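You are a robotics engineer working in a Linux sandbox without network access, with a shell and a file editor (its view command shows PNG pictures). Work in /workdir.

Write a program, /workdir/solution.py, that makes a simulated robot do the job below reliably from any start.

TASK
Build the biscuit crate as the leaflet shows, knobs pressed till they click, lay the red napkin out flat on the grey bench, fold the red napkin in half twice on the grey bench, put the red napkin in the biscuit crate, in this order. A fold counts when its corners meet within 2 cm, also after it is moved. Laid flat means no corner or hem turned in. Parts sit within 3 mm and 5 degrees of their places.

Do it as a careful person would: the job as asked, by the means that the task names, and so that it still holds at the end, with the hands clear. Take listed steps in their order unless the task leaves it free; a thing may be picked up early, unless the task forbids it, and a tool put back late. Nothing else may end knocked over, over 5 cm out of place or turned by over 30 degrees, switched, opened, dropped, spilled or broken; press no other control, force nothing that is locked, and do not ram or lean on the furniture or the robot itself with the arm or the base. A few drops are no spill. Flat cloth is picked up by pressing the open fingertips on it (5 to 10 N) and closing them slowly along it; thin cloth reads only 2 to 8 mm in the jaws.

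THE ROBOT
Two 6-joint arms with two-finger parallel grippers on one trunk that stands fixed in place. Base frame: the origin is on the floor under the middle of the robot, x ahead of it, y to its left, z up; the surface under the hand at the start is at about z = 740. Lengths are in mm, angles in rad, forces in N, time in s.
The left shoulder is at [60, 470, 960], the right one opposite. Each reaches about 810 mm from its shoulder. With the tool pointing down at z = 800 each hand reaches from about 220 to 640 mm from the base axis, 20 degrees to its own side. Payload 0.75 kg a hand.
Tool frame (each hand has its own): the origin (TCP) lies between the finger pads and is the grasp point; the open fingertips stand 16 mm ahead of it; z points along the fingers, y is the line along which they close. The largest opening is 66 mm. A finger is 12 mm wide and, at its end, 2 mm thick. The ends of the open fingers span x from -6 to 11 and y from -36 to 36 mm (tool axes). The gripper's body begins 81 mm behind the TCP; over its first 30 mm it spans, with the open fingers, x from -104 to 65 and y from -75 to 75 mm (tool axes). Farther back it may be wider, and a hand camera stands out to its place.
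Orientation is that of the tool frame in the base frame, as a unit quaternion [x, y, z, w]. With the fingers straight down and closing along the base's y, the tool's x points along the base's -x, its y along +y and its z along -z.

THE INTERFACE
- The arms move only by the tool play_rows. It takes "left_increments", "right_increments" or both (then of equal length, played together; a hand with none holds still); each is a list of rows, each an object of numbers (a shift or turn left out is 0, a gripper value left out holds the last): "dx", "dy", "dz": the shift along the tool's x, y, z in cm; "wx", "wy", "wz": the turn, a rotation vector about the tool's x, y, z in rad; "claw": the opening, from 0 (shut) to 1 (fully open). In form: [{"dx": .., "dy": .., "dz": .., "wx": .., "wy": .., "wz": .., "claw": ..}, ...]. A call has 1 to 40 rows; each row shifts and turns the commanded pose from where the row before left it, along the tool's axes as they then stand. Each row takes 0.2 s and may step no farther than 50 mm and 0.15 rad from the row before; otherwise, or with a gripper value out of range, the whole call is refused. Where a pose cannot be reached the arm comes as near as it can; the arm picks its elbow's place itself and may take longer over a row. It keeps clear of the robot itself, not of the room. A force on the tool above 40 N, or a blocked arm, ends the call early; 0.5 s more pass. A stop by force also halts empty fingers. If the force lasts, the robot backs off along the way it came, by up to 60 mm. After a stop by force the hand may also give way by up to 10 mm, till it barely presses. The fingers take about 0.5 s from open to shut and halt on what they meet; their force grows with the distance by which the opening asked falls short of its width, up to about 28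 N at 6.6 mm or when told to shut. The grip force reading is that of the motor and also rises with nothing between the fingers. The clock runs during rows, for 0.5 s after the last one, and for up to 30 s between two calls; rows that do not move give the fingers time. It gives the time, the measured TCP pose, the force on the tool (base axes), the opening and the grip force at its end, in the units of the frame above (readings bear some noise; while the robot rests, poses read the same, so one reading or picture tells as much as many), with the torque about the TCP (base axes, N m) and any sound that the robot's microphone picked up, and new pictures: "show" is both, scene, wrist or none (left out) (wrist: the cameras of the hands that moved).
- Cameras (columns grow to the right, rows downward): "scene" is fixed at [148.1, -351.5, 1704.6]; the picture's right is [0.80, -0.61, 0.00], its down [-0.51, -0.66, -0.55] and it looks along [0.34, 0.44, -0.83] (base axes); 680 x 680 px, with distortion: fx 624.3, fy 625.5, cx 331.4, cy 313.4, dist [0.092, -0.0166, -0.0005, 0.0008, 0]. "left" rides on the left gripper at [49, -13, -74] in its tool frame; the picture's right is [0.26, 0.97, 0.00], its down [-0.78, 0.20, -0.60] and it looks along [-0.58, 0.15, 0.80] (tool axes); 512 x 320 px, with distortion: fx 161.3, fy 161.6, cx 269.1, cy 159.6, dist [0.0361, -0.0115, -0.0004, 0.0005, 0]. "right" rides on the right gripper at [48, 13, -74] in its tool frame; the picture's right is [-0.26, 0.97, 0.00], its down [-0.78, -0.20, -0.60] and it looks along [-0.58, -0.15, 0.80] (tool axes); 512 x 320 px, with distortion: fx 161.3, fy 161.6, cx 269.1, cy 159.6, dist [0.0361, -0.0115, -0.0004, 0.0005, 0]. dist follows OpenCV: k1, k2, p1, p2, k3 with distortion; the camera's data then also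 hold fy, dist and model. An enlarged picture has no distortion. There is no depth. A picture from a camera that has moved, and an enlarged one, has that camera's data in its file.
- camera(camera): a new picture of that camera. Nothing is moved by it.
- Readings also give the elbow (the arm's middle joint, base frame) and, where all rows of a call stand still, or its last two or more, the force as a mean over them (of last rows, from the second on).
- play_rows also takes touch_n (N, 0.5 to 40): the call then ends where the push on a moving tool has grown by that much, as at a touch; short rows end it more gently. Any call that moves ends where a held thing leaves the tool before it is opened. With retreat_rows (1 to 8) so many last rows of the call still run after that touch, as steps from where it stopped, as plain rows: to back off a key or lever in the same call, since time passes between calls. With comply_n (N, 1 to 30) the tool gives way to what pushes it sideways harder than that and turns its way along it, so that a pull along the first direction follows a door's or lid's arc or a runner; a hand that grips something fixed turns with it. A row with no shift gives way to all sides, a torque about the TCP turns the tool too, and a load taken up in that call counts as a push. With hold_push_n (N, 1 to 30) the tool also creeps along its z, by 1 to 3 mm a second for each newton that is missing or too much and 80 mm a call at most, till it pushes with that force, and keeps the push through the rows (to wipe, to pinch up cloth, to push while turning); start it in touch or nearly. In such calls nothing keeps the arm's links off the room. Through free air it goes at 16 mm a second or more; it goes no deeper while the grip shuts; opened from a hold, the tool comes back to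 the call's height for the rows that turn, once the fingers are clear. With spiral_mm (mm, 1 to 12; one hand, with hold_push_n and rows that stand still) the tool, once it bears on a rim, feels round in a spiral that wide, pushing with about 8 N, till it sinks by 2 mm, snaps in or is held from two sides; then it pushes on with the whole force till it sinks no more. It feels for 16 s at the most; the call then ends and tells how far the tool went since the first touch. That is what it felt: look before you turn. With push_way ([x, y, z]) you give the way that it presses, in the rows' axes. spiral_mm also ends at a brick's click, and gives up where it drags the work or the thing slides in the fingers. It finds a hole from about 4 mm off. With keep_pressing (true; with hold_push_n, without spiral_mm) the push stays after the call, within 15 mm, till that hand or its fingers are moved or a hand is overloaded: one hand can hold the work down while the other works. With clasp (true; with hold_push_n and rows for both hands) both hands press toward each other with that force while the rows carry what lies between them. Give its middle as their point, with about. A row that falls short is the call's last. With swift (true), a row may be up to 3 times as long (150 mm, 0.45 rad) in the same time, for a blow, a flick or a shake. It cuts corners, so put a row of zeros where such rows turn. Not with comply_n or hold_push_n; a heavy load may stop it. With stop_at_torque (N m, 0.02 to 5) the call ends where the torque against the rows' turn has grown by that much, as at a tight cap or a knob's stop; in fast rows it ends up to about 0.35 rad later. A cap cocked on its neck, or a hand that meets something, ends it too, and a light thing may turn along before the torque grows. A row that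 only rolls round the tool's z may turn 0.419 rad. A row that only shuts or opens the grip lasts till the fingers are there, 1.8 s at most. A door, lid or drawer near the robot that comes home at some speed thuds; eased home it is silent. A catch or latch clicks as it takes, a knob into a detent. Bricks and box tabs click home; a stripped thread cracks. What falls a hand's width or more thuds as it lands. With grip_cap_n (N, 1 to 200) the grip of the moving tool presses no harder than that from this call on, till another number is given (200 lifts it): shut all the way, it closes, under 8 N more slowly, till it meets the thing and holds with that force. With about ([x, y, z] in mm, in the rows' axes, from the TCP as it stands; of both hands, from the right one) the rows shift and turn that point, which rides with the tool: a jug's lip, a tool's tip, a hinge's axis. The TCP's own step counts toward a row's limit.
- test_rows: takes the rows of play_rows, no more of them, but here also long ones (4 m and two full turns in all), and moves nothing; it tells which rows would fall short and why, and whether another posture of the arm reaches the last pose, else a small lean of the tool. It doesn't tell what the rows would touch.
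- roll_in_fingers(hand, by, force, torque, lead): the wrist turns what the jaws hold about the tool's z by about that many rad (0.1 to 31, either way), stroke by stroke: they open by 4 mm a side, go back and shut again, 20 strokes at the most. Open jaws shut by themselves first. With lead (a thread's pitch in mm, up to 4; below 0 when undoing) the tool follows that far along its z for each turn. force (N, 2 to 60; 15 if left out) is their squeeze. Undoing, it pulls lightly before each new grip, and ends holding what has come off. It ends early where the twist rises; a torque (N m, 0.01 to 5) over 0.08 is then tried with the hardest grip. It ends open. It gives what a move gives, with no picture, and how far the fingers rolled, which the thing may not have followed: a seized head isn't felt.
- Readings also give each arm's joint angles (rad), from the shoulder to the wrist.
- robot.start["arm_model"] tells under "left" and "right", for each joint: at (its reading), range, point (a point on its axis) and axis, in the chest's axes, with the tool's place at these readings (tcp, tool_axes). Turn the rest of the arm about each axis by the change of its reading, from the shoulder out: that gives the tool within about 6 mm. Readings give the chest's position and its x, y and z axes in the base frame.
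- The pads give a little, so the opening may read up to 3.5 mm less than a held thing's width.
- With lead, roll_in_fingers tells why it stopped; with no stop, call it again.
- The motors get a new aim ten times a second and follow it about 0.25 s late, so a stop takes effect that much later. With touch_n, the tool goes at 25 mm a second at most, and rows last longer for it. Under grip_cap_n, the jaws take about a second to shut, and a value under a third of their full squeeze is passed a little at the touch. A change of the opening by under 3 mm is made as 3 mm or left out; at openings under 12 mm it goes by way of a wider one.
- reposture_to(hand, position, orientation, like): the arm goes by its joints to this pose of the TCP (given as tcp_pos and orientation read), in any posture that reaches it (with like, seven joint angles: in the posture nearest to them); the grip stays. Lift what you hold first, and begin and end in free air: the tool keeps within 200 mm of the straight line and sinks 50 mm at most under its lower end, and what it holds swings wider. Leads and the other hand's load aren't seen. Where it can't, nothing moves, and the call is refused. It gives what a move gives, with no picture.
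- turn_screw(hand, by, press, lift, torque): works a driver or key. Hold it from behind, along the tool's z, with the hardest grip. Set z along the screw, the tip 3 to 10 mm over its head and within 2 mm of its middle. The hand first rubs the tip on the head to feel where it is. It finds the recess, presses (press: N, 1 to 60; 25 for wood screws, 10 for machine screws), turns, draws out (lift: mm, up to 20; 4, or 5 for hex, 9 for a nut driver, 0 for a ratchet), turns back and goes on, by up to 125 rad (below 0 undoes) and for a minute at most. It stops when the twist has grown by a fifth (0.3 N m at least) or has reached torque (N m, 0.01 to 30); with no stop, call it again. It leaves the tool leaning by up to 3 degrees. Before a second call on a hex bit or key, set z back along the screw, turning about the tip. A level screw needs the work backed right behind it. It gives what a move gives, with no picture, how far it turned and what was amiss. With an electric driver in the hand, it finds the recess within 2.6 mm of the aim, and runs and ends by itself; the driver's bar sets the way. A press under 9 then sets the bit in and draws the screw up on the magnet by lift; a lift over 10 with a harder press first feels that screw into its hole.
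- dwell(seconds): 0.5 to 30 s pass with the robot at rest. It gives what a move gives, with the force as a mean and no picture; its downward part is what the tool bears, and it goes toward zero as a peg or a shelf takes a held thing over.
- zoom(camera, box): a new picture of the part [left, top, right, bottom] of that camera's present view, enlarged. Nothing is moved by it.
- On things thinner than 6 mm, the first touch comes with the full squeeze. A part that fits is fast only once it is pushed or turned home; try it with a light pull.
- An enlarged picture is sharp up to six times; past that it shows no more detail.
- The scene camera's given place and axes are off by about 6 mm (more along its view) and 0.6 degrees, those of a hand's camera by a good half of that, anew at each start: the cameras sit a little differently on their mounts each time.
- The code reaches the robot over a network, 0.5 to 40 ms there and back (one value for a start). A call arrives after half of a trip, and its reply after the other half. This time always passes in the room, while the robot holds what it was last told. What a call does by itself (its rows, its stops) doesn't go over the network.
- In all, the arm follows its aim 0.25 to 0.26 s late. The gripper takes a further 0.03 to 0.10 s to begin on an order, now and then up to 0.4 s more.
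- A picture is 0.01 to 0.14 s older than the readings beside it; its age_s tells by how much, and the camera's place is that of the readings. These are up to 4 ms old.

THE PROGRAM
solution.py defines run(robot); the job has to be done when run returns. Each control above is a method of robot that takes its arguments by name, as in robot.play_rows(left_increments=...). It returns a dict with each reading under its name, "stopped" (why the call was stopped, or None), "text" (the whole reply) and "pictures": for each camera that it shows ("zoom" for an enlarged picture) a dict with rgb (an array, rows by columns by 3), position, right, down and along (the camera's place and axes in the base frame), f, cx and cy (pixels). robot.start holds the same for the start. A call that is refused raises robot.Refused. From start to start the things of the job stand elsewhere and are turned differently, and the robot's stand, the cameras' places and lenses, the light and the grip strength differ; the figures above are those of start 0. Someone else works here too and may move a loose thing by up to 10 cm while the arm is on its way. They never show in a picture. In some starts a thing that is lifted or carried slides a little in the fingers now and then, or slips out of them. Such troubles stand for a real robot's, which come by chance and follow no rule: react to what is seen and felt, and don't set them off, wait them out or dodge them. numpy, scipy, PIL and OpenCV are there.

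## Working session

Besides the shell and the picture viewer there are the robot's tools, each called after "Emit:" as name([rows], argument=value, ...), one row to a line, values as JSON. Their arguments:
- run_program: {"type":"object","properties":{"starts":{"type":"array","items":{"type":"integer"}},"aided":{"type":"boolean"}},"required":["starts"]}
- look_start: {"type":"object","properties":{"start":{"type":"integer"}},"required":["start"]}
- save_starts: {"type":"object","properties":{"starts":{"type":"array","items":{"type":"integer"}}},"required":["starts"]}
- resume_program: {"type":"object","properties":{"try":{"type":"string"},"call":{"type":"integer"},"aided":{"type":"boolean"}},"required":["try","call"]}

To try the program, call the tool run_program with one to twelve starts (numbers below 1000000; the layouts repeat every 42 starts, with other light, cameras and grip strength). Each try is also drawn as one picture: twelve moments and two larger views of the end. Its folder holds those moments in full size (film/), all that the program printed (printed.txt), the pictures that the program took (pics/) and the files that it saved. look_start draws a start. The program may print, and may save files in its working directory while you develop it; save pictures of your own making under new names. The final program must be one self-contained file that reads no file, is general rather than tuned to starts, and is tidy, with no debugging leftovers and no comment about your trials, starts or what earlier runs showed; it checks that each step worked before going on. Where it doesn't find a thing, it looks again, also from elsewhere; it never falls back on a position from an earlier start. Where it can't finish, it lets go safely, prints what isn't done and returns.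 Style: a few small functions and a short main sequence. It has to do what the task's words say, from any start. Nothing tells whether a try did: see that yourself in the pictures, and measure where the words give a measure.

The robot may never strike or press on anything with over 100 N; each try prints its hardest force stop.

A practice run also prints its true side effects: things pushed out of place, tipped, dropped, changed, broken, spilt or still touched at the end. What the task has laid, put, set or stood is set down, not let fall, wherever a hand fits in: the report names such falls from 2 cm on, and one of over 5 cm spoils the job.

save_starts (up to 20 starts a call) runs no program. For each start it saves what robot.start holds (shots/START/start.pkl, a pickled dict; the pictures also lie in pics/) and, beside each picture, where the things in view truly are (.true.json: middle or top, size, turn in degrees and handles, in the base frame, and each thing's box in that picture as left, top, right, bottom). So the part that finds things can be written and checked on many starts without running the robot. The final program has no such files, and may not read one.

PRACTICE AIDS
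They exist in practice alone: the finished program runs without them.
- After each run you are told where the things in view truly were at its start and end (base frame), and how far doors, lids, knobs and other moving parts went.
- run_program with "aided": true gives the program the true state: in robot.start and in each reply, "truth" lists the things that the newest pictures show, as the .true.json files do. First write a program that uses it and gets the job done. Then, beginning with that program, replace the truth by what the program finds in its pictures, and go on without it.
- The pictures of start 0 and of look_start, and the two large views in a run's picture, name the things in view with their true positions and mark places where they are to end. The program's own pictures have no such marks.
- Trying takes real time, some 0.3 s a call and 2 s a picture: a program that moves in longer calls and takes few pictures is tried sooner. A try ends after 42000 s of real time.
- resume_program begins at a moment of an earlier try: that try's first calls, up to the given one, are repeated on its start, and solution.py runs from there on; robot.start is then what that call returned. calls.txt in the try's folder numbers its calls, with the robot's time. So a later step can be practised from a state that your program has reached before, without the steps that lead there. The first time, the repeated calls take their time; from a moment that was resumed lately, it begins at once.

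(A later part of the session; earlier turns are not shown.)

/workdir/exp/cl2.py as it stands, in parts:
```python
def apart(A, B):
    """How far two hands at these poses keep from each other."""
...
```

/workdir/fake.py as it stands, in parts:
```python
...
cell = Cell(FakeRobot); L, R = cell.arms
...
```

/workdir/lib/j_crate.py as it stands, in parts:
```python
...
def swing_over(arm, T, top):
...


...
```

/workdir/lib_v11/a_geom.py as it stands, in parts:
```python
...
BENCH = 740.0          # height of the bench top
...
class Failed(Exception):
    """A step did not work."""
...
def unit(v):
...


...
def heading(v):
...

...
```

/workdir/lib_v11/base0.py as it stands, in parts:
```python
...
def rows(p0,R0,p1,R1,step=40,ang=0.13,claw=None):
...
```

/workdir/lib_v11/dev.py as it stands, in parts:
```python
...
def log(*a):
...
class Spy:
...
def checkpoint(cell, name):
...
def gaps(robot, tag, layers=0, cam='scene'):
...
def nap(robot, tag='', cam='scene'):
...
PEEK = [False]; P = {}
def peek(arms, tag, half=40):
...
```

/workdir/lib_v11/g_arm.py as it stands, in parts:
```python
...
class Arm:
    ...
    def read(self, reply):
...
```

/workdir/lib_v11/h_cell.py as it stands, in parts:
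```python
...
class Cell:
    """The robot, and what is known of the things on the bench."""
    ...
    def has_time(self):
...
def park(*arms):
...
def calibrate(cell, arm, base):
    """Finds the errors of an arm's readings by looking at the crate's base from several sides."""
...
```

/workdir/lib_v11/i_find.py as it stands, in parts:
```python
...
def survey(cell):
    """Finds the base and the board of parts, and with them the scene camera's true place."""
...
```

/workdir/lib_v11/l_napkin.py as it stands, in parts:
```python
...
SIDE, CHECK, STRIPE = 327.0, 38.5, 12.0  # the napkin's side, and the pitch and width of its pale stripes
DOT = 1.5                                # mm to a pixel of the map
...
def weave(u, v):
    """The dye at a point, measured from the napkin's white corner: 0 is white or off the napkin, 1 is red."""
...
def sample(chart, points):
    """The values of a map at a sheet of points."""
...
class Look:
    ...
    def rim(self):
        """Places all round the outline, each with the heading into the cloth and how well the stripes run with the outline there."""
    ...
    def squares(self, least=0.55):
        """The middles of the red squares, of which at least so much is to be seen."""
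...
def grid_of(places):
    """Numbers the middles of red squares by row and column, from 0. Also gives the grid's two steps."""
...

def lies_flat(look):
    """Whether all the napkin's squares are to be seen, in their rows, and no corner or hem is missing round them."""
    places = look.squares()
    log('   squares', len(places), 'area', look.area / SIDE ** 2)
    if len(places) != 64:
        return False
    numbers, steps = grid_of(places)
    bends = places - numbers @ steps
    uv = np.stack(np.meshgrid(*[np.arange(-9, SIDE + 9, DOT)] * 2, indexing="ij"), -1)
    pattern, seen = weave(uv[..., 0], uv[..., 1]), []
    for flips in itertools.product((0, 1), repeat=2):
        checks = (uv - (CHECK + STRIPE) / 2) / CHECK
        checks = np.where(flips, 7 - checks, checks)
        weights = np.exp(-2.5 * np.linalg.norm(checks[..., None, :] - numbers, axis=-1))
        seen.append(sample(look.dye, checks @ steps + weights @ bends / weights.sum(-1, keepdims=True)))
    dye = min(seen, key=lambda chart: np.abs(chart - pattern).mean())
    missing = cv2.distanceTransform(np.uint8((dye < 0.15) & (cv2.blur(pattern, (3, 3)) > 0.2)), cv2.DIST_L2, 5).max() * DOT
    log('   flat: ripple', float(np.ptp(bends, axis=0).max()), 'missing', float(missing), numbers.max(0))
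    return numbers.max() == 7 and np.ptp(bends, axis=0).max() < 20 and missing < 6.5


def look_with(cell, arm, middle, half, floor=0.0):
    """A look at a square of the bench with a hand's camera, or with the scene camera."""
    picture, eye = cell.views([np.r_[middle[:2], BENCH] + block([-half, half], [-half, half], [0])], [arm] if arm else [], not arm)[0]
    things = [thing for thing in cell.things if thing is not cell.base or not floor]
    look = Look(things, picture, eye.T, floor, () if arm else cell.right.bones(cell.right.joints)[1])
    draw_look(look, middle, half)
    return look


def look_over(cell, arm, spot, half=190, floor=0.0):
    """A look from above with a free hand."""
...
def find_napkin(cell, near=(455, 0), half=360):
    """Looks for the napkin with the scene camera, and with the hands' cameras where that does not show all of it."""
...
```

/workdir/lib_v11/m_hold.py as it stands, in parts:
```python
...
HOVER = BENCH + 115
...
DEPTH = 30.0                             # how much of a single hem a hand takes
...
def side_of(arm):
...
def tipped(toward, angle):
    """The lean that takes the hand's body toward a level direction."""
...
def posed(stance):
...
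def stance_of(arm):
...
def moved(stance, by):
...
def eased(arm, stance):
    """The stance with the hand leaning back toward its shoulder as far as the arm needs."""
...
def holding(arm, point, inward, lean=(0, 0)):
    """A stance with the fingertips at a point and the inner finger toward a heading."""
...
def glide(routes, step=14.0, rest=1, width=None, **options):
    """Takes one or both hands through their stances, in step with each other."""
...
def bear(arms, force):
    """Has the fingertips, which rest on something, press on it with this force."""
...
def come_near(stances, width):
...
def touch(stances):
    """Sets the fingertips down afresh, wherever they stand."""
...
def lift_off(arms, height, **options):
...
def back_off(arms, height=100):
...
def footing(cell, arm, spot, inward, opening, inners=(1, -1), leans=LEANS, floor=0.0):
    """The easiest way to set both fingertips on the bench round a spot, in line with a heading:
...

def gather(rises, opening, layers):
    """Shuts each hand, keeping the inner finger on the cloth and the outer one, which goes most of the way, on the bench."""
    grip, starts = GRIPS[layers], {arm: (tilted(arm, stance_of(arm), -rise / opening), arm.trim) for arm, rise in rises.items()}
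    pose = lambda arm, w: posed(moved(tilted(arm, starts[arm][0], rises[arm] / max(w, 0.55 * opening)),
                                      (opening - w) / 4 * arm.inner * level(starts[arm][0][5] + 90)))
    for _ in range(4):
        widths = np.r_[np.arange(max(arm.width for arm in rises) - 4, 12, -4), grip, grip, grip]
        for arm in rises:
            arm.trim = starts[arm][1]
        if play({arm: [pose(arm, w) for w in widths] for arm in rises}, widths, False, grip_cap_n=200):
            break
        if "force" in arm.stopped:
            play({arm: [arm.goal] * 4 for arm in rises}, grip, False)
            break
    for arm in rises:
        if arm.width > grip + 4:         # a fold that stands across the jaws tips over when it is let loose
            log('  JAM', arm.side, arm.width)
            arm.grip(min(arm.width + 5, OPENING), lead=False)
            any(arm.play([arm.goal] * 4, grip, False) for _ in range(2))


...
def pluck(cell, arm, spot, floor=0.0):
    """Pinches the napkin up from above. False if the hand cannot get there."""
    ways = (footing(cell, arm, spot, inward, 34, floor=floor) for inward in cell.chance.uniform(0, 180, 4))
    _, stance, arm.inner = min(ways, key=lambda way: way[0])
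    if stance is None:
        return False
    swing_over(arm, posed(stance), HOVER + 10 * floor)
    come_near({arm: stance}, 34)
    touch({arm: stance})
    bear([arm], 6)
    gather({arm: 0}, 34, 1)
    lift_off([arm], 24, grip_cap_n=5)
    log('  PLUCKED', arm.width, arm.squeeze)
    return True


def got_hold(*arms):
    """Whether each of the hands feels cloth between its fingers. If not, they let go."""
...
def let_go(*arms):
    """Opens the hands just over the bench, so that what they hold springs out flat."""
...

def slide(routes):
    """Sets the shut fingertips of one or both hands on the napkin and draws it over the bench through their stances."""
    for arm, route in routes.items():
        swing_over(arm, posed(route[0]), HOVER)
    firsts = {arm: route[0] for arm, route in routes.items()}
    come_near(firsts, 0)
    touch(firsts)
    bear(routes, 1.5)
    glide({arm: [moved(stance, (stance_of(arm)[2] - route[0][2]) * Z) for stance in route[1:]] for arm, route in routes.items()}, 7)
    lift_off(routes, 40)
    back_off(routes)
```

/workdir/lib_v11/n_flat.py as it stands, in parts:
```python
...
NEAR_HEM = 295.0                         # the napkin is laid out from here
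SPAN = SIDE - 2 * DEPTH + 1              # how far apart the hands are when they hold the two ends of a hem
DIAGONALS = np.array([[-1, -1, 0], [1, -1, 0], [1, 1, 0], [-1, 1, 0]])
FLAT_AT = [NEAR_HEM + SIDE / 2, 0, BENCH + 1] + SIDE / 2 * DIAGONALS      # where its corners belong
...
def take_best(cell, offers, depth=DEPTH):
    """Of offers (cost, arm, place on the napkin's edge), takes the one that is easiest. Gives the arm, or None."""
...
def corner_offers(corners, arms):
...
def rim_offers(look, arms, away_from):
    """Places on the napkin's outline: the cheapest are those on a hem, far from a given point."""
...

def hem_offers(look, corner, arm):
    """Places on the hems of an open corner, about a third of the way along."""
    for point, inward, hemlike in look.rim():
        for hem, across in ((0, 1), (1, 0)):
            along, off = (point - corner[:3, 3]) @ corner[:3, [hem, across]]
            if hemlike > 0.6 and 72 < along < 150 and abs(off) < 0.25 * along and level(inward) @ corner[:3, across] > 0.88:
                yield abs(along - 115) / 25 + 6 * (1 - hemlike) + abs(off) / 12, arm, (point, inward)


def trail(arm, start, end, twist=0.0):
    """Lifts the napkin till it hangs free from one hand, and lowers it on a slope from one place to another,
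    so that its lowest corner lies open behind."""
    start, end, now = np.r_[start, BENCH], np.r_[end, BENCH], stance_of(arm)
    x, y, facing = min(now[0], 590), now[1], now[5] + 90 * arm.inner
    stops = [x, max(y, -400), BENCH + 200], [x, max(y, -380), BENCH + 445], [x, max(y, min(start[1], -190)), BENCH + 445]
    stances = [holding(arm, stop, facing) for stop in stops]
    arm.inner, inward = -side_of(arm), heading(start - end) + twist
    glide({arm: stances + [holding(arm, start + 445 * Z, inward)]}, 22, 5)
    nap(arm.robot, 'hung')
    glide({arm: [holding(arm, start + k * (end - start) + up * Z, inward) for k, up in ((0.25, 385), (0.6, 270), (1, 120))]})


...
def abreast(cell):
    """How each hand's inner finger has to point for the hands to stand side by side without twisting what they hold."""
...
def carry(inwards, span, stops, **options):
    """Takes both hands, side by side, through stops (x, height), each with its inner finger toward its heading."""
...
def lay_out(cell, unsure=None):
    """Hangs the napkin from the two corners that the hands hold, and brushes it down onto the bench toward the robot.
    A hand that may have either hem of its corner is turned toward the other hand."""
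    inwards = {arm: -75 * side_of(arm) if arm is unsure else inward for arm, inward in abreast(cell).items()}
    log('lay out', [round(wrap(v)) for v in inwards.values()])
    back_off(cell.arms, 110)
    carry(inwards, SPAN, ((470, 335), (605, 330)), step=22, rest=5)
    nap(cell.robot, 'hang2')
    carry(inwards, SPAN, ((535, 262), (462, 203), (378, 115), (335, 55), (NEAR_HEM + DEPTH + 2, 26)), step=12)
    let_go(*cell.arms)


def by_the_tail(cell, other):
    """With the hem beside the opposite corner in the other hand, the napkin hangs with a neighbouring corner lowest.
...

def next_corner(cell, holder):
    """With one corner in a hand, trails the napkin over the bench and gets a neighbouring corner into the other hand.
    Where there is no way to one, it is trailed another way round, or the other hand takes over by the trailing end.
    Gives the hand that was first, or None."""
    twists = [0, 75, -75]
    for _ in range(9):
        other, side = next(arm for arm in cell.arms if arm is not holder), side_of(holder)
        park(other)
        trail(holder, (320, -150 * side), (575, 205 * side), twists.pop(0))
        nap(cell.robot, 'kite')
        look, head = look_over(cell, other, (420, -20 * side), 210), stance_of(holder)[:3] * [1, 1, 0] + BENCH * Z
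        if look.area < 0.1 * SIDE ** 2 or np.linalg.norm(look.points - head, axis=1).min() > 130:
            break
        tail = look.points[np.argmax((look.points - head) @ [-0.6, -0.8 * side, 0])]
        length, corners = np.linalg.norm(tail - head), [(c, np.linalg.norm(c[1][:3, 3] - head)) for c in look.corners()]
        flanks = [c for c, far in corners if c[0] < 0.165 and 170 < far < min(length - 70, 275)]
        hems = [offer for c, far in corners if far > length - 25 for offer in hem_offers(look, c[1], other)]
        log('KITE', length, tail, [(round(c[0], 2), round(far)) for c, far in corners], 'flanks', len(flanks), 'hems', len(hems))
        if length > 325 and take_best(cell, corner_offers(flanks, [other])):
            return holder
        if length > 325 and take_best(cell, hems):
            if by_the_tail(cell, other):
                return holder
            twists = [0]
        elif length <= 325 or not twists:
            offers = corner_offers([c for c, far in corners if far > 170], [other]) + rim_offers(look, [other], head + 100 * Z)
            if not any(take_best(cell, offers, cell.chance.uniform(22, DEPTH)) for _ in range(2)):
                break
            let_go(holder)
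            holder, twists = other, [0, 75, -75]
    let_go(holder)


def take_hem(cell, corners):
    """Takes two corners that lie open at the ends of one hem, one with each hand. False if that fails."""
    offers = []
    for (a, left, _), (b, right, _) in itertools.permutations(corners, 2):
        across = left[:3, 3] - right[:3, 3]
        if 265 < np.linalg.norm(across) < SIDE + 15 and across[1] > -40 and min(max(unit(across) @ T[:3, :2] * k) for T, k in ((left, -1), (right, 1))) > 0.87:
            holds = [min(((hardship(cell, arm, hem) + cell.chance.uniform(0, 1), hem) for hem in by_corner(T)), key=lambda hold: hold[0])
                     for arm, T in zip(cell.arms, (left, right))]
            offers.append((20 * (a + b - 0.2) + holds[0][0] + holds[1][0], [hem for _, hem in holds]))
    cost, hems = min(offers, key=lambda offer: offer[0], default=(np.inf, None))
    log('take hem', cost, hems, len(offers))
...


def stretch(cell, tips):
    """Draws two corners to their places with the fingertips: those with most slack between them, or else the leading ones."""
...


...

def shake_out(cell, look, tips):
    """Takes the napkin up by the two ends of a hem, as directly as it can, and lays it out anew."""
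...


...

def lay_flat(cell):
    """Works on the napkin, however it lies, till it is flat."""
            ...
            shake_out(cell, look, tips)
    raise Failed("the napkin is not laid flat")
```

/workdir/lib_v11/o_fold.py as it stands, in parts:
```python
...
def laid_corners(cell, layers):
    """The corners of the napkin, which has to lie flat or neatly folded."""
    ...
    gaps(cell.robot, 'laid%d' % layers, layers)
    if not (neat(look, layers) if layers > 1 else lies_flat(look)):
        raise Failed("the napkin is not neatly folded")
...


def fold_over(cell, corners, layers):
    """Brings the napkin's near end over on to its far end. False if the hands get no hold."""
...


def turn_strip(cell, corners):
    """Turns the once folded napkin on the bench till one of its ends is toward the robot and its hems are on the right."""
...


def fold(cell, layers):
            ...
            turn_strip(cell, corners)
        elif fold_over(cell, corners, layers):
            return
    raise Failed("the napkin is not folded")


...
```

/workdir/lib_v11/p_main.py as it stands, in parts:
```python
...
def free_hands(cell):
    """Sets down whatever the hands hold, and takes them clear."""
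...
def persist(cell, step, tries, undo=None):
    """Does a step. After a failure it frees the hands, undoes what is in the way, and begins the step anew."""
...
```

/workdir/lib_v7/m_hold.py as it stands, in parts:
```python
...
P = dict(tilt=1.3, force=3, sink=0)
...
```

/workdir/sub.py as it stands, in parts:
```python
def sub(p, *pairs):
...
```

View /workdir/tmp/m.jpg

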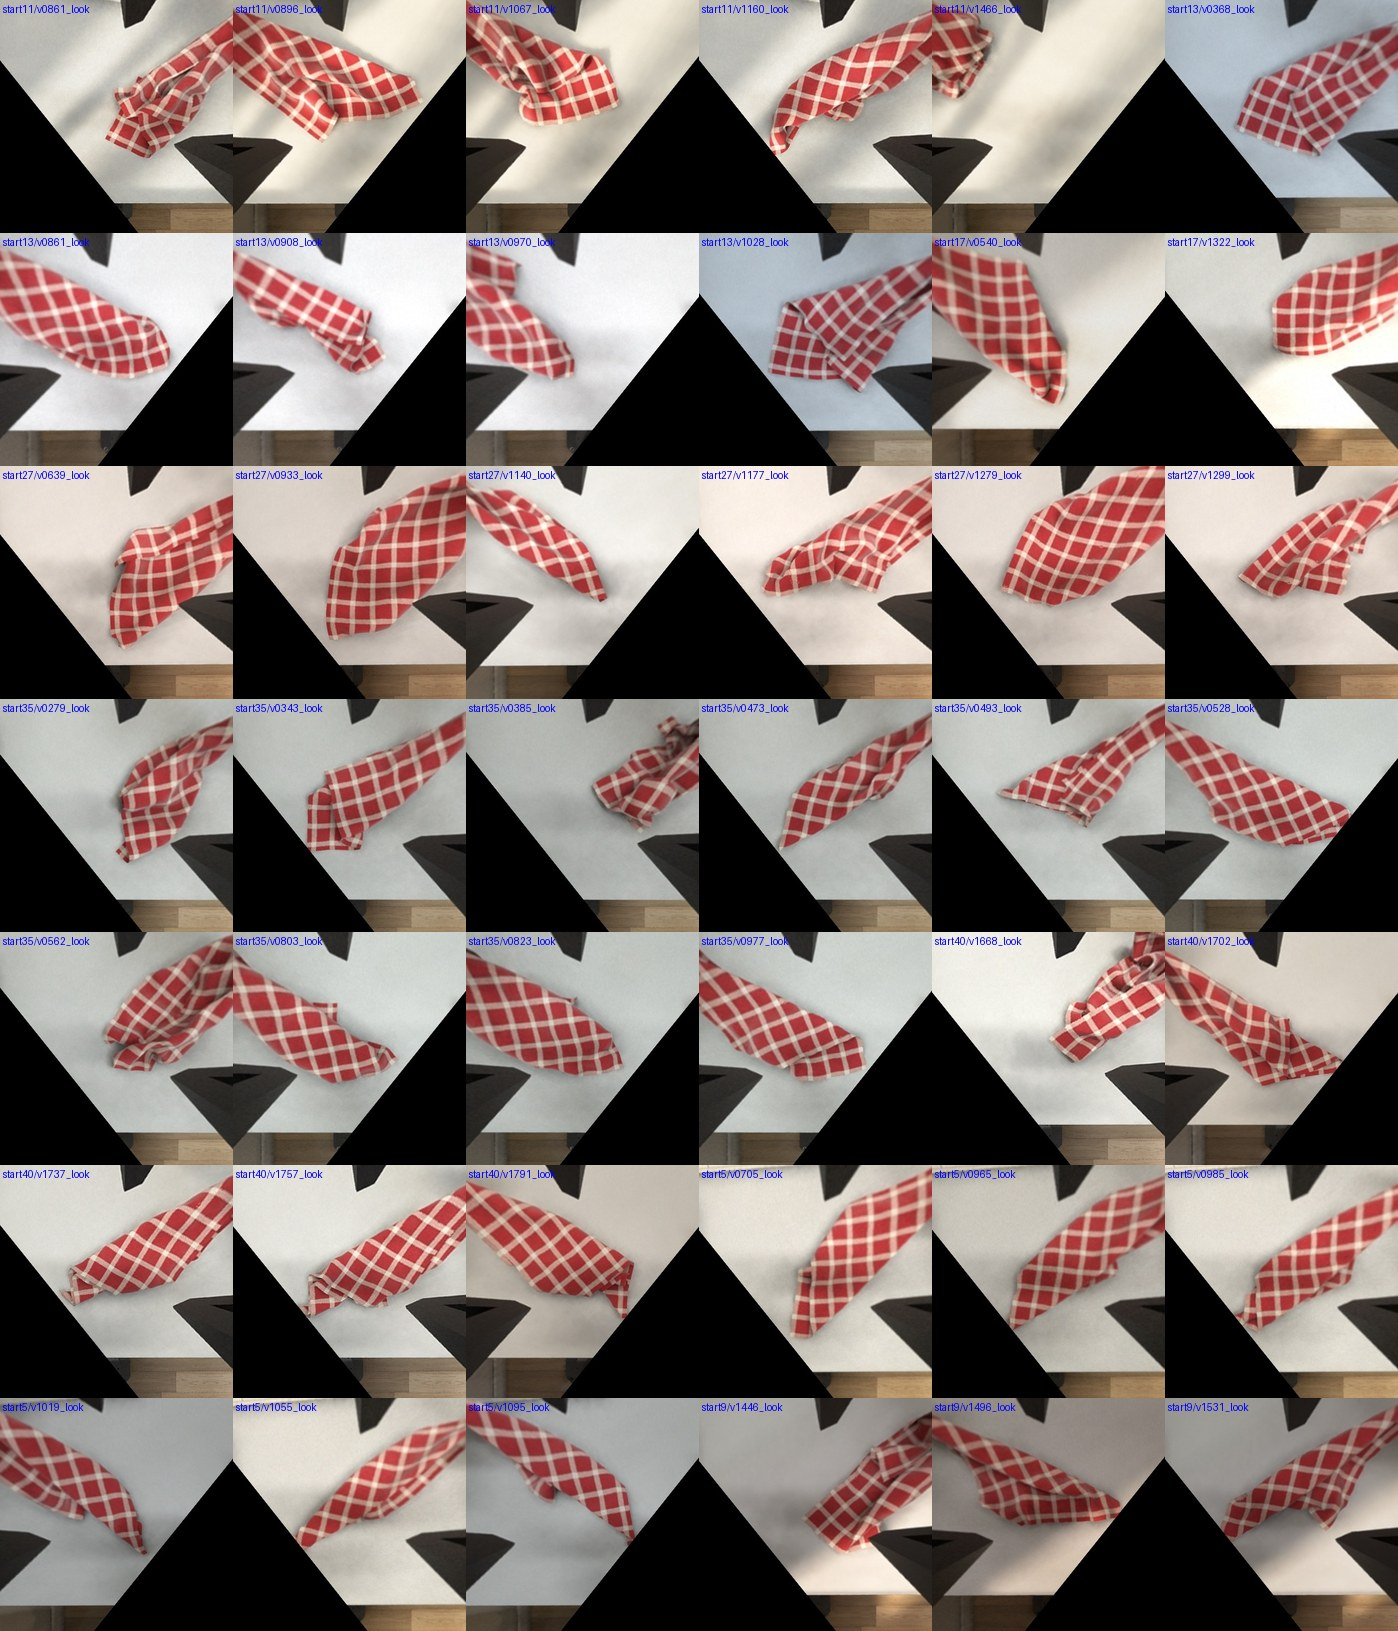

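```bash
cd /workdir; python3 show.py 340 runs/093_start11/p134[349]*.jpg runs/093_start11/p1350*.jpg runs/093_start5/p089*.jpg runs/093_start11/p139*.jpg runs/093_start11/v13[25][5-9]_look.jpg runs/093_start5/v087[2-5]_look.jpg runs/093_start5/v090[4-7]_look.jpg
```

```text
(1360, 2380)
```

View /workdir/tmp/m.jpg

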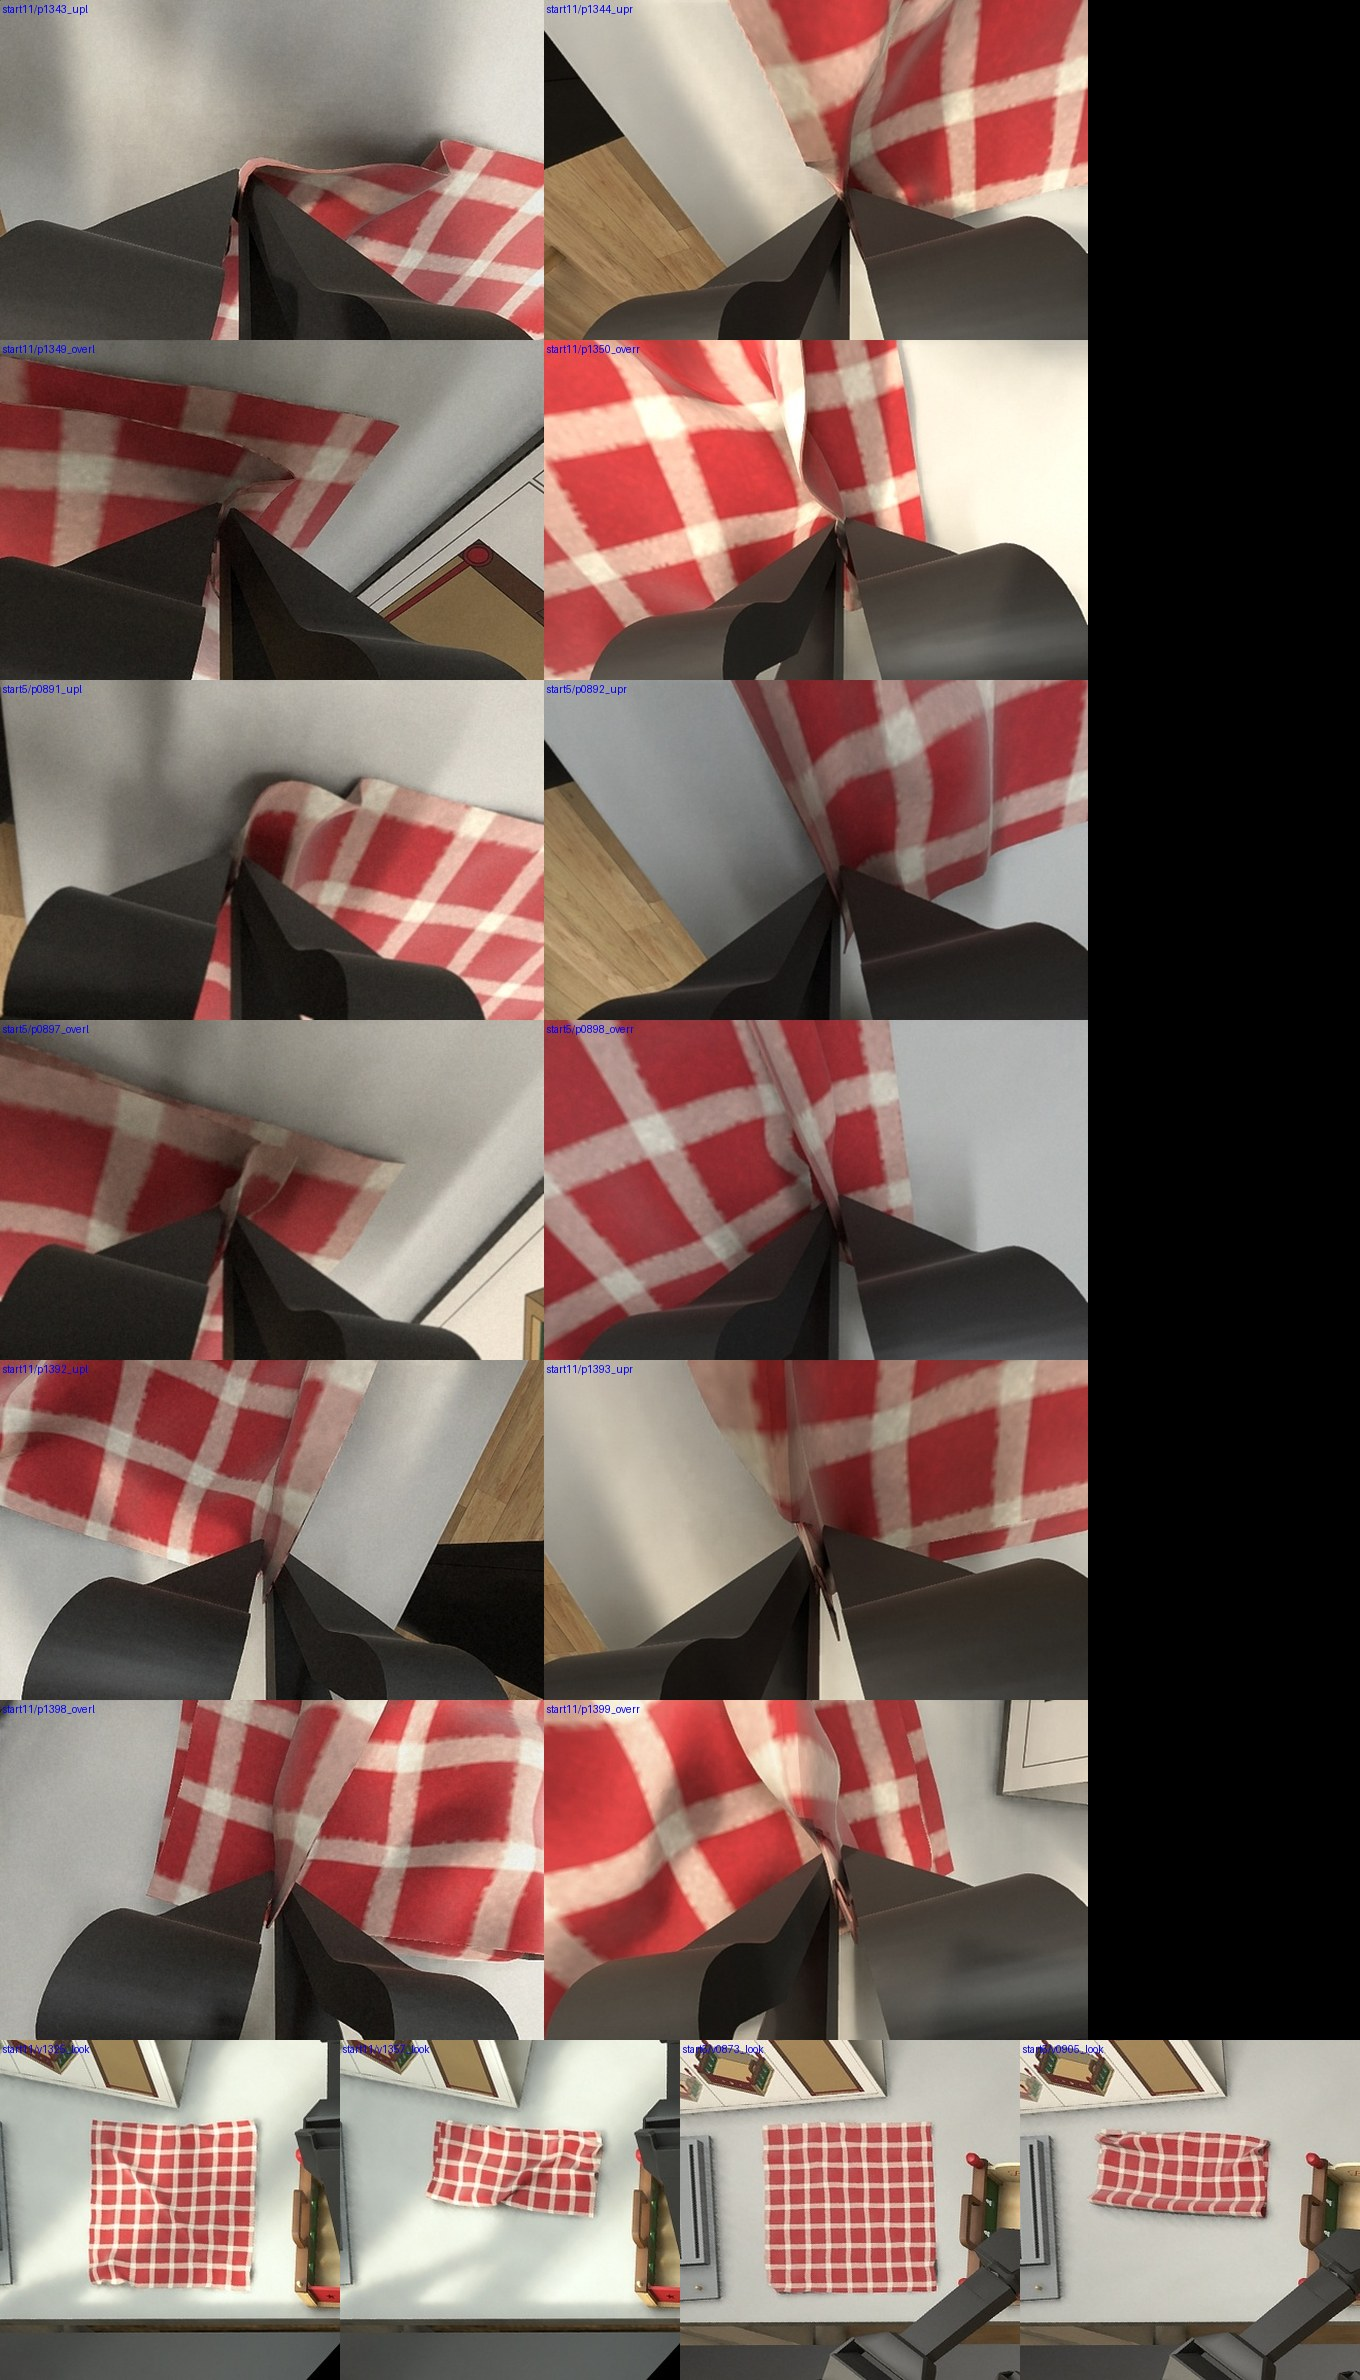

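```bash
cd /workdir; cp lib/o_fold.py tmp/o_fold_corner.py; python3 - <<'E'
from sub import sub
sub('lib/m_hold.py',
 ('''def gather(rises, opening, layers):
    """Shuts each hand, keeping the inner finger on the cloth and the outer one, which goes most of the way, on the bench."""''',
  '''def gather(rises, opening, layers, drift=0.25):
    """Shuts each hand with both fingertips kept down, while it drifts toward the inner one by a share of their way."""'''),
 ("(opening - w) / 4 * arm.inner","(opening - w) * drift * arm.inner"),
 ("    gather({arm: 0}, 34, 1)\n","    gather({arm: 0}, 34, 1, 0)\n"),
 ('''def slide(routes):
    """Sets the shut fingertips of one or both hands on the napkin and draws it over the bench through their stances."""''',
  '''def slide(routes, pin=None):
    """Sets the shut fingertips of one or both hands on the napkin and takes them through their stances.
    They draw it along, or stroke it where one hand pins it down."""'''),
 ("    bear(routes, 1.5)\n","    bear(routes, 1.5)\n    if pin:\n        bear([pin], 11)\n"),
)
sub('lib/l_napkin.py',
 (open('lib/l_napkin.py').read().split('def lies_flat')[1].split('def look_with')[0].join(['def lies_flat','']),
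'''def flaws(look):
    """The places where a square of the napkin is not to be seen, or a corner or hem is missing round them, the worst first.
    None unless it lies open enough for its squares to be in their rows."""
    places = look.squares()
    log('   squares', len(places), 'area', look.area / SIDE ** 2)
    if len(places) < 54:
        return None
    numbers, steps = grid_of(places)
    bends = places - numbers @ steps
    if np.any(numbers.max(0) != 7) or np.ptp(bends, axis=0).max() > 28:
        return None

    def spread(checks):
        weights = np.exp(-2.5 * np.linalg.norm(checks[..., None, :] - numbers, axis=-1))
        return checks @ steps + weights @ bends / weights.sum(-1, keepdims=True)

    uv = np.stack(np.meshgrid(*[np.arange(-9, SIDE + 9, DOT)] * 2, indexing="ij"), -1)
    pattern, checks = weave(uv[..., 0], uv[..., 1]), (uv - (CHECK + STRIPE) / 2) / CHECK
    sheets = [spread(np.where(flips, 7 - checks, checks)) for flips in itertools.product((0, 1), repeat=2)]
    sheet = min(sheets, key=lambda points: np.abs(sample(look.dye, points) - pattern).mean())
    missing = cv2.distanceTransform(np.uint8((sample(look.dye, sheet) < 0.15) & (cv2.blur(pattern, (3, 3)) > 0.2)), cv2.DIST_L2, 5) * DOT
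    log('   flat: ripple', float(np.ptp(bends, axis=0).max()), 'missing', float(missing.max()))
    found = [sheet.reshape(-1, 2)[missing.argmax()]] * int(missing.max() > 6.5)
    found += [spread(np.array(check)) for check in np.ndindex(8, 8) if not np.all(numbers == check, axis=1).any()]
    return [np.r_[place, BENCH + 1] for place in found]


'''))
s=open('lib/n_flat.py').read()
part=lambda a,b: a+s.split(a)[1].split(b)[0]
sub('lib/n_flat.py',
 (part('def hem_offers','def trail'),
'''def side_offers(look, tail, arm):
    """Places on the outline of the trailed napkin, about a third of a hem's length from its end."""
    for point, inward, hemlike in look.rim():
        far = np.linalg.norm(point - tail)
        if 80 < far < 150:
            yield abs(far - 112) / 25 + 4 * (1 - hemlike), arm, (point, inward)


'''),
 ("((470, 335), (605, 330)), step=22, rest=5)","((470, 345), (632, 340)), step=22, rest=5)"),
 ("((535, 262), (462, 203), (378, 115), (335, 55), (NEAR_HEM + DEPTH + 2, 26)), step=12)",
  "((626, 282), (560, 228), (462, 155), (378, 78), (340, 38), (NEAR_HEM + DEPTH, 26)), step=12)"),
 ('''    back_off(cell.arms, 110)
    inwards = abreast(cell)
    carry(inwards, 296, ((400, 300), (275, 295)), step=20, rest=5)
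    carry(inwards, 296, ((380, 230), (500, 130), (590, 30)))''',
 '''    span = min(np.linalg.norm((stance_of(cell.left) - stance_of(cell.right))[:3]) + 8, 300)
    back_off(cell.arms, 110)
    inwards = abreast(cell)
    carry(inwards, span, ((400, 300), (275, 295)), step=20, rest=5)
    carry(inwards, span, ((380, 230), (500, 130), (590, 30)))
    log('span', span)'''),
 (part('def next_corner','def take_hem'),
'''def next_corner(cell, holder):
    """With one corner in a hand, trails the napkin over the bench and gets a neighbouring corner into the other hand.
    Where the first hand turns out to hold no corner, the other takes over by the trailing end. Gives the hand that was first, or None."""
    for _ in range(7):
        other, side = next(arm for arm in cell.arms if arm is not holder), side_of(holder)
        park(other)
        trail(holder, (320, -150 * side), (575, 205 * side), cell.chance.uniform(-40, 40))
        nap(cell.robot, 'kite')
        look, head = look_over(cell, other, (420, -20 * side), 210), stance_of(holder)[:3] * [1, 1, 0] + BENCH * Z
        if look.area < 0.1 * SIDE ** 2 or np.linalg.norm(look.points - head, axis=1).min() > 130:
            break
        tail = look.points[np.argmax((look.points - head) @ [-0.6, -0.8 * side, 0])]
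        length, corners = np.linalg.norm(tail - head), [(c, np.linalg.norm(c[1][:3, 3] - head)) for c in look.corners()]
        flanks = [c for c, far in corners if c[0] < 0.165 and 170 < far < min(length - 70, 275)]
        log('KITE', length, tail, [(round(c[0], 2), round(far)) for c, far in corners], 'flanks', len(flanks), 'hems', 1)
        if length <= 335:
            offers = corner_offers([c for c, far in corners if far > 170], [other]) + rim_offers(look, [other], head + 100 * Z)
            if not any(take_best(cell, offers) for _ in range(2)):
                break
            let_go(holder)
            holder = other
        elif take_best(cell, corner_offers(flanks, [other])) or take_best(cell, side_offers(look, tail, other)) and by_the_tail(cell, other):
            return holder
    let_go(holder)


'''),
 (part('def stretch','def shake_out'),
'''def rubbing(arm, spot, by):
    """The route of a fingertip over the napkin."""
    last = eased(arm, np.r_[(spot + by)[:2], BENCH + 3, 0, 0, heading(spot - arm.shoulder)])
    first = eased(arm, np.r_[spot[:2], BENCH + 3, 0, 0, last[5]])
    lean = max(first, last, key=lambda stance: np.hypot(*stance[3:5]))[3:]
    return [np.r_[stance[:3], lean] for stance in (first, last)]


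def pull_ends(cell, tips, hem, goals):
    """Draws the two ends of a hem to these places with the fingertips."""
    slide({arm: rubbing(arm, tips[i] + 32 * unit(tips.mean(0) - tips[i]), goal - tips[i]) for arm, i, goal in zip(cell.arms, hem, goals)})


def stretch(cell, tips, hem):
    """Draws the two ends of a hem apart."""
    along, middle = unit(np.subtract(*tips[hem])), tips[hem].mean(0)
    off = (FLAT_AT[hem].mean(0) - middle) @ along
    log('STRETCH', hem, off)
    pull_ends(cell, tips, hem, middle + np.outer(off - np.clip(off, -12, 12) + np.array([1, -1]) * (SIDE / 2 + 5), along))


def smooth(cell, tips, place):
    """Pins the napkin with one hand, and strokes over a place and off the edge with the other."""
    middle = tips.mean(0)
    way = unit(place - middle)
    edge = middle + way * SIDE / 2 / max(abs(way @ unit(tips[i] - tips[0])) for i in (1, 3))
    pin, arm = cell.arms if way[1] < 0 else cell.arms[::-1]
    length = np.clip((edge - place) @ way + 60, 80, 130)
    log('SMOOTH', place, way, length)
    slide({pin: rubbing(pin, edge - (length + 190) * way, 0 * Z), arm: rubbing(arm, edge - length * way, (length + 8) * way)}, pin)


def in_place(corners):
    """Whether the napkin lies about square to the robot, where both hands can take it by the middle."""
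    return np.all(np.abs(corners.mean(0) - FLAT_AT.mean(0))[:2] < 40) and abs(heading(corners[1] - corners[0])) < 14


'''),
 (part('def lay_flat','raise Failed("the napkin is not laid flat")'),
'''def touch_up(cell, look, tips, stretched):
    """One touch to a napkin that lies open: it is drawn to its place, a slack hem is stretched, or a flaw is stroked out."""
    slack = lambda hem: SIDE - np.linalg.norm(np.subtract(*tips[hem])) - 12 * stretched.count(hem)
    hem, found = max(HEMS, key=slack), flaws(look)
    if found == [] or np.abs(tips.mean(0) - FLAT_AT.mean(0)).max() > 50:
        hem = max(HEMS, key=lambda hem: np.sum(((FLAT_AT - tips) * DIAGONALS)[hem]))
        log('PLACE', hem)
        pull_ends(cell, tips, hem, FLAT_AT[hem])
    elif slack(hem) > (22 if found else 8):
        stretched.append(hem)
        stretch(cell, tips, hem)
    else:
        box = look.box()
        smooth(cell, box, found[0] if found else box[np.argmax(np.linalg.norm(tips - box, axis=1) + cell.chance.uniform(0, 15, 4))])


def lay_flat(cell):
    """Works on the napkin, however it lies, till it is flat."""
    touches, stretched, near = 0, [], (520, -150)
    while cell.has_time():
        look = find_napkin(cell, near)
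        nap(cell.robot, 'round')
        box, tips, near = look.box(), look.tips(), look.points.mean(0)
        if flaws(look) == [] and in_place(box):
            return
        log('   tips', np.linalg.norm(tips - box, axis=1), 'off', np.abs(tips - FLAT_AT).max(), 'sides', np.linalg.norm(tips - np.roll(tips, 1, axis=0), axis=1))
        if look.area > 0.72 * SIDE ** 2 and np.linalg.norm(tips - box, axis=1).max() < 55 and np.abs(tips - FLAT_AT).max() < 105 and touches < 7:
            touches += 1
            touch_up(cell, look, tips, stretched)
        else:
            touches, stretched, near = 0, [], FLAT_AT.mean(0)
            shake_out(cell, look, tips)
    '''),
 ("DIAGONALS = np","HEMS = [3, 0], [2, 1], [2, 3], [0, 1]     # the corners at the ends of each hem, for the left hand and for the right\nDIAGONALS = np"),
)
s=open('lib/o_fold.py').read()
sub('lib/o_fold.py',
 ("else lies_flat(look))","else flaws(look) == [])"),
 (part('def fold_over','def turn_strip'),
'''def pinch_middle(cell, corners, layers):
    """Pinches up a ridge across the middle of the napkin, with a hand at each end of it."""
    ends, opening = np.array([corners[2:].mean(0), corners[:2].mean(0)]), P.get('opening', 44)
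    across = unit(ends[0] - ends[1])
    inward, stances = heading(across) - 90, {}
    for arm, end, inner, lean in zip(cell.arms, ends, (1, 1) if layers == 1 else (-1, 1), (0, 0) if layers == 1 else (-0.3, -0.2)):
        _, stances[arm], arm.inner = footing(cell, arm, end - P.get('inset', 20) * side_of(arm) * across, inward, opening, [inner], [lean])
        if stances[arm] is None:
            raise Failed("the napkin is out of reach")
        swing_over(arm, posed(stances[arm]), HOVER)
    come_near(stances, opening)
    touch(stances)
    bear(stances, P.get('press', 6))
    gather(dict.fromkeys(stances, 0), opening, 2 * layers, 0)
    w = [arm.width for arm in stances] #D
    lift_off(stances, 30, grip_cap_n=2 + 6 * layers)
    log('  PINCHED', w, [arm.width for arm in stances], [arm.squeeze for arm in stances])
    gaps(cell.robot, 'pinched')
    peek(stances, 'up')
    return got_hold(*stances)


def lay_double(cell):
    """Lifts the ridge till both halves hang side by side, and draws them down on to the bench toward the robot."""
    starts = {arm: stance_of(arm) for arm in cell.arms}
    span = np.linalg.norm(np.subtract(*starts.values())[:2])
    route = lambda *stops: {arm: [holding(arm, [x, side_of(arm) * span / 2, BENCH + up], 0, start[3:5] + tipped(-X, lean)) for x, up, lean in stops]
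                            for arm, start in starts.items()}
    glide({arm: [moved(start, 140 * Z)] for arm, start in starts.items()}, 12, 0)
    glide(route((560, 190, 0)), 14, 4)
    gaps(cell.robot, 'hung')
    glide(route((545, 150, 0), (490, 110, 0.15), (430, 55, 0.35), (385, 26, 0.5), (350, 17, 0.5)), 10, 2)
    gaps(cell.robot, 'down')
    peek(cell.arms, 'down')
    glide({arm: [moved(stance_of(arm), [-8, 0, 3])] for arm in cell.arms}, 3, 2, 24, grip_cap_n=200)
    glide({arm: [moved(stance_of(arm), [-22, 0, 18]), moved(stance_of(arm), [-22, 0, 90])] for arm in cell.arms}, 10)
    gaps(cell.robot, 'out')


'''),
 ("        elif fold_over(cell, corners, layers):\n            return\n","        elif pinch_middle(cell, corners, layers):\n            return lay_double(cell)\n"),
)
E
cat > exp/cloth.py <<'E'


PATIENCE = 800.0; P['oracle'] = 24
def run(robot):
    robot = Spy(robot); cell = Cell(robot)
    try:
        parts = survey(cell)
        for arm in cell.arms:
            calibrate(cell, arm, cell.base); park(arm)
        persist(cell, make_room, 3); checkpoint(cell, 'room')
        def once(cell):
            lay_flat(cell); checkpoint(cell, 'flat'); PEEK[0] = True
            try:
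                fold(cell, 1); checkpoint(cell, 'once')
                fold(cell, 2); checkpoint(cell, 'twice')
                laid_corners(cell, 4)
            finally: PEEK[0] = False
        persist(cell, once, 30); print('folded')
    except (Failed, robot.Refused) as reason:
        print(f"Not done: {reason}."); log('FAILED', reason)
    free_hands(cell)
E
cat lk.py; cat exp/w3.py; ls t2*.py; cat t25.py | head -50
```

```text
exec(open('fake.py').read())
def load_look(f, floor=0):
    d = pickle.load(open(f,'rb')); e = d['eye']
    pic = Picture(dict(rgb=d['rgb'], f=d['f'], cx=d['centre'][0], cy=d['centre'][1], right=e[:3,0], down=e[:3,1], along=e[:3,2], position=e[:3,3]), d['white'])
    return Look([], pic, e, floor), d
def top(look, middle, h, n=600, marks=(), floor=0):
    xs = middle[0] + np.linspace(h, -h, n); ys = middle[1] + np.linspace(h, -h, n)
    Pp = np.stack(np.broadcast_arrays(xs[:, None], ys[None, :], 741.+floor), -1)
    im = cv2.remap(look.picture.rgb, (look.picture.project(Pp, look.eye) - 0.5).astype(np.float32), None, cv2.INTER_LINEAR)
    px = lambda p: (int((middle[1] + h - p[1]) * (n - 1) / (2 * h)), int((middle[0] + h - p[0]) * (n - 1) / (2 * h)))
    for pts, col in marks:
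        for p in pts: cv2.circle(im, px(p), 3, col, -1 if len(pts) < 70 else 1)
    return im[..., ::-1].copy()


def run(robot):
    robot = Spy(robot); next_params()
    cell = restore(robot, '/workdir/runs/' + P['from'], P.get('call')); L, R = cell.arms
    cell.room_over = relief(cell.things)
    try:
        exec(open('/workdir/exp/' + P['do']).read(), {**globals(), **locals()})
    except Failed as e:
        log('FAILED', e); print('FAILED', e)
t2.py
t20.py
t21.py
t22.py
t23.py
t24.py
t25.py
t26.py
exec(open('fake.py').read())
from scipy.spatial import cKDTree
start = frame([505,12,741], np.eye(3)); goal = frame([446, 20, BENCH + 1], turn(Z, -90))
spots = {L: np.array([0, 110, 0]), R: np.array([-30, -120, 0])}
for yaws in itertools.product((0,45,90), (45,135,180)):
  for ll,lr in ((0,0.3),(0.25,0.3)):
    clear=[];cost=[]
    for k in np.linspace(0,1,5):
        T = nudged(start, k * gap(start, goal))
        S=[eased(arm, np.r_[apply(T, spot)[:2], BENCH + 3, tipped(side_of(arm)*Y,l), yaw + heading(T[:, 0])]) for (arm, spot), yaw,l in zip(spots.items(), yaws,(ll,lr))]
        Q=[a.posture(posed(s)) for a,s in zip(cell.arms,S)]
        cost.append([9 if q is None else round(strain(q),1) for q in Q])
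        P=[apply(posed(s),hand_points(0)) for s in S]
        clear.append(int(cKDTree(P[0]).query(P[1])[0].min()))
    print(yaws,ll,lr, clear, np.max(cost,0), S[0][3:5], S[1][3:5], P[1][:,0].min().round())
```

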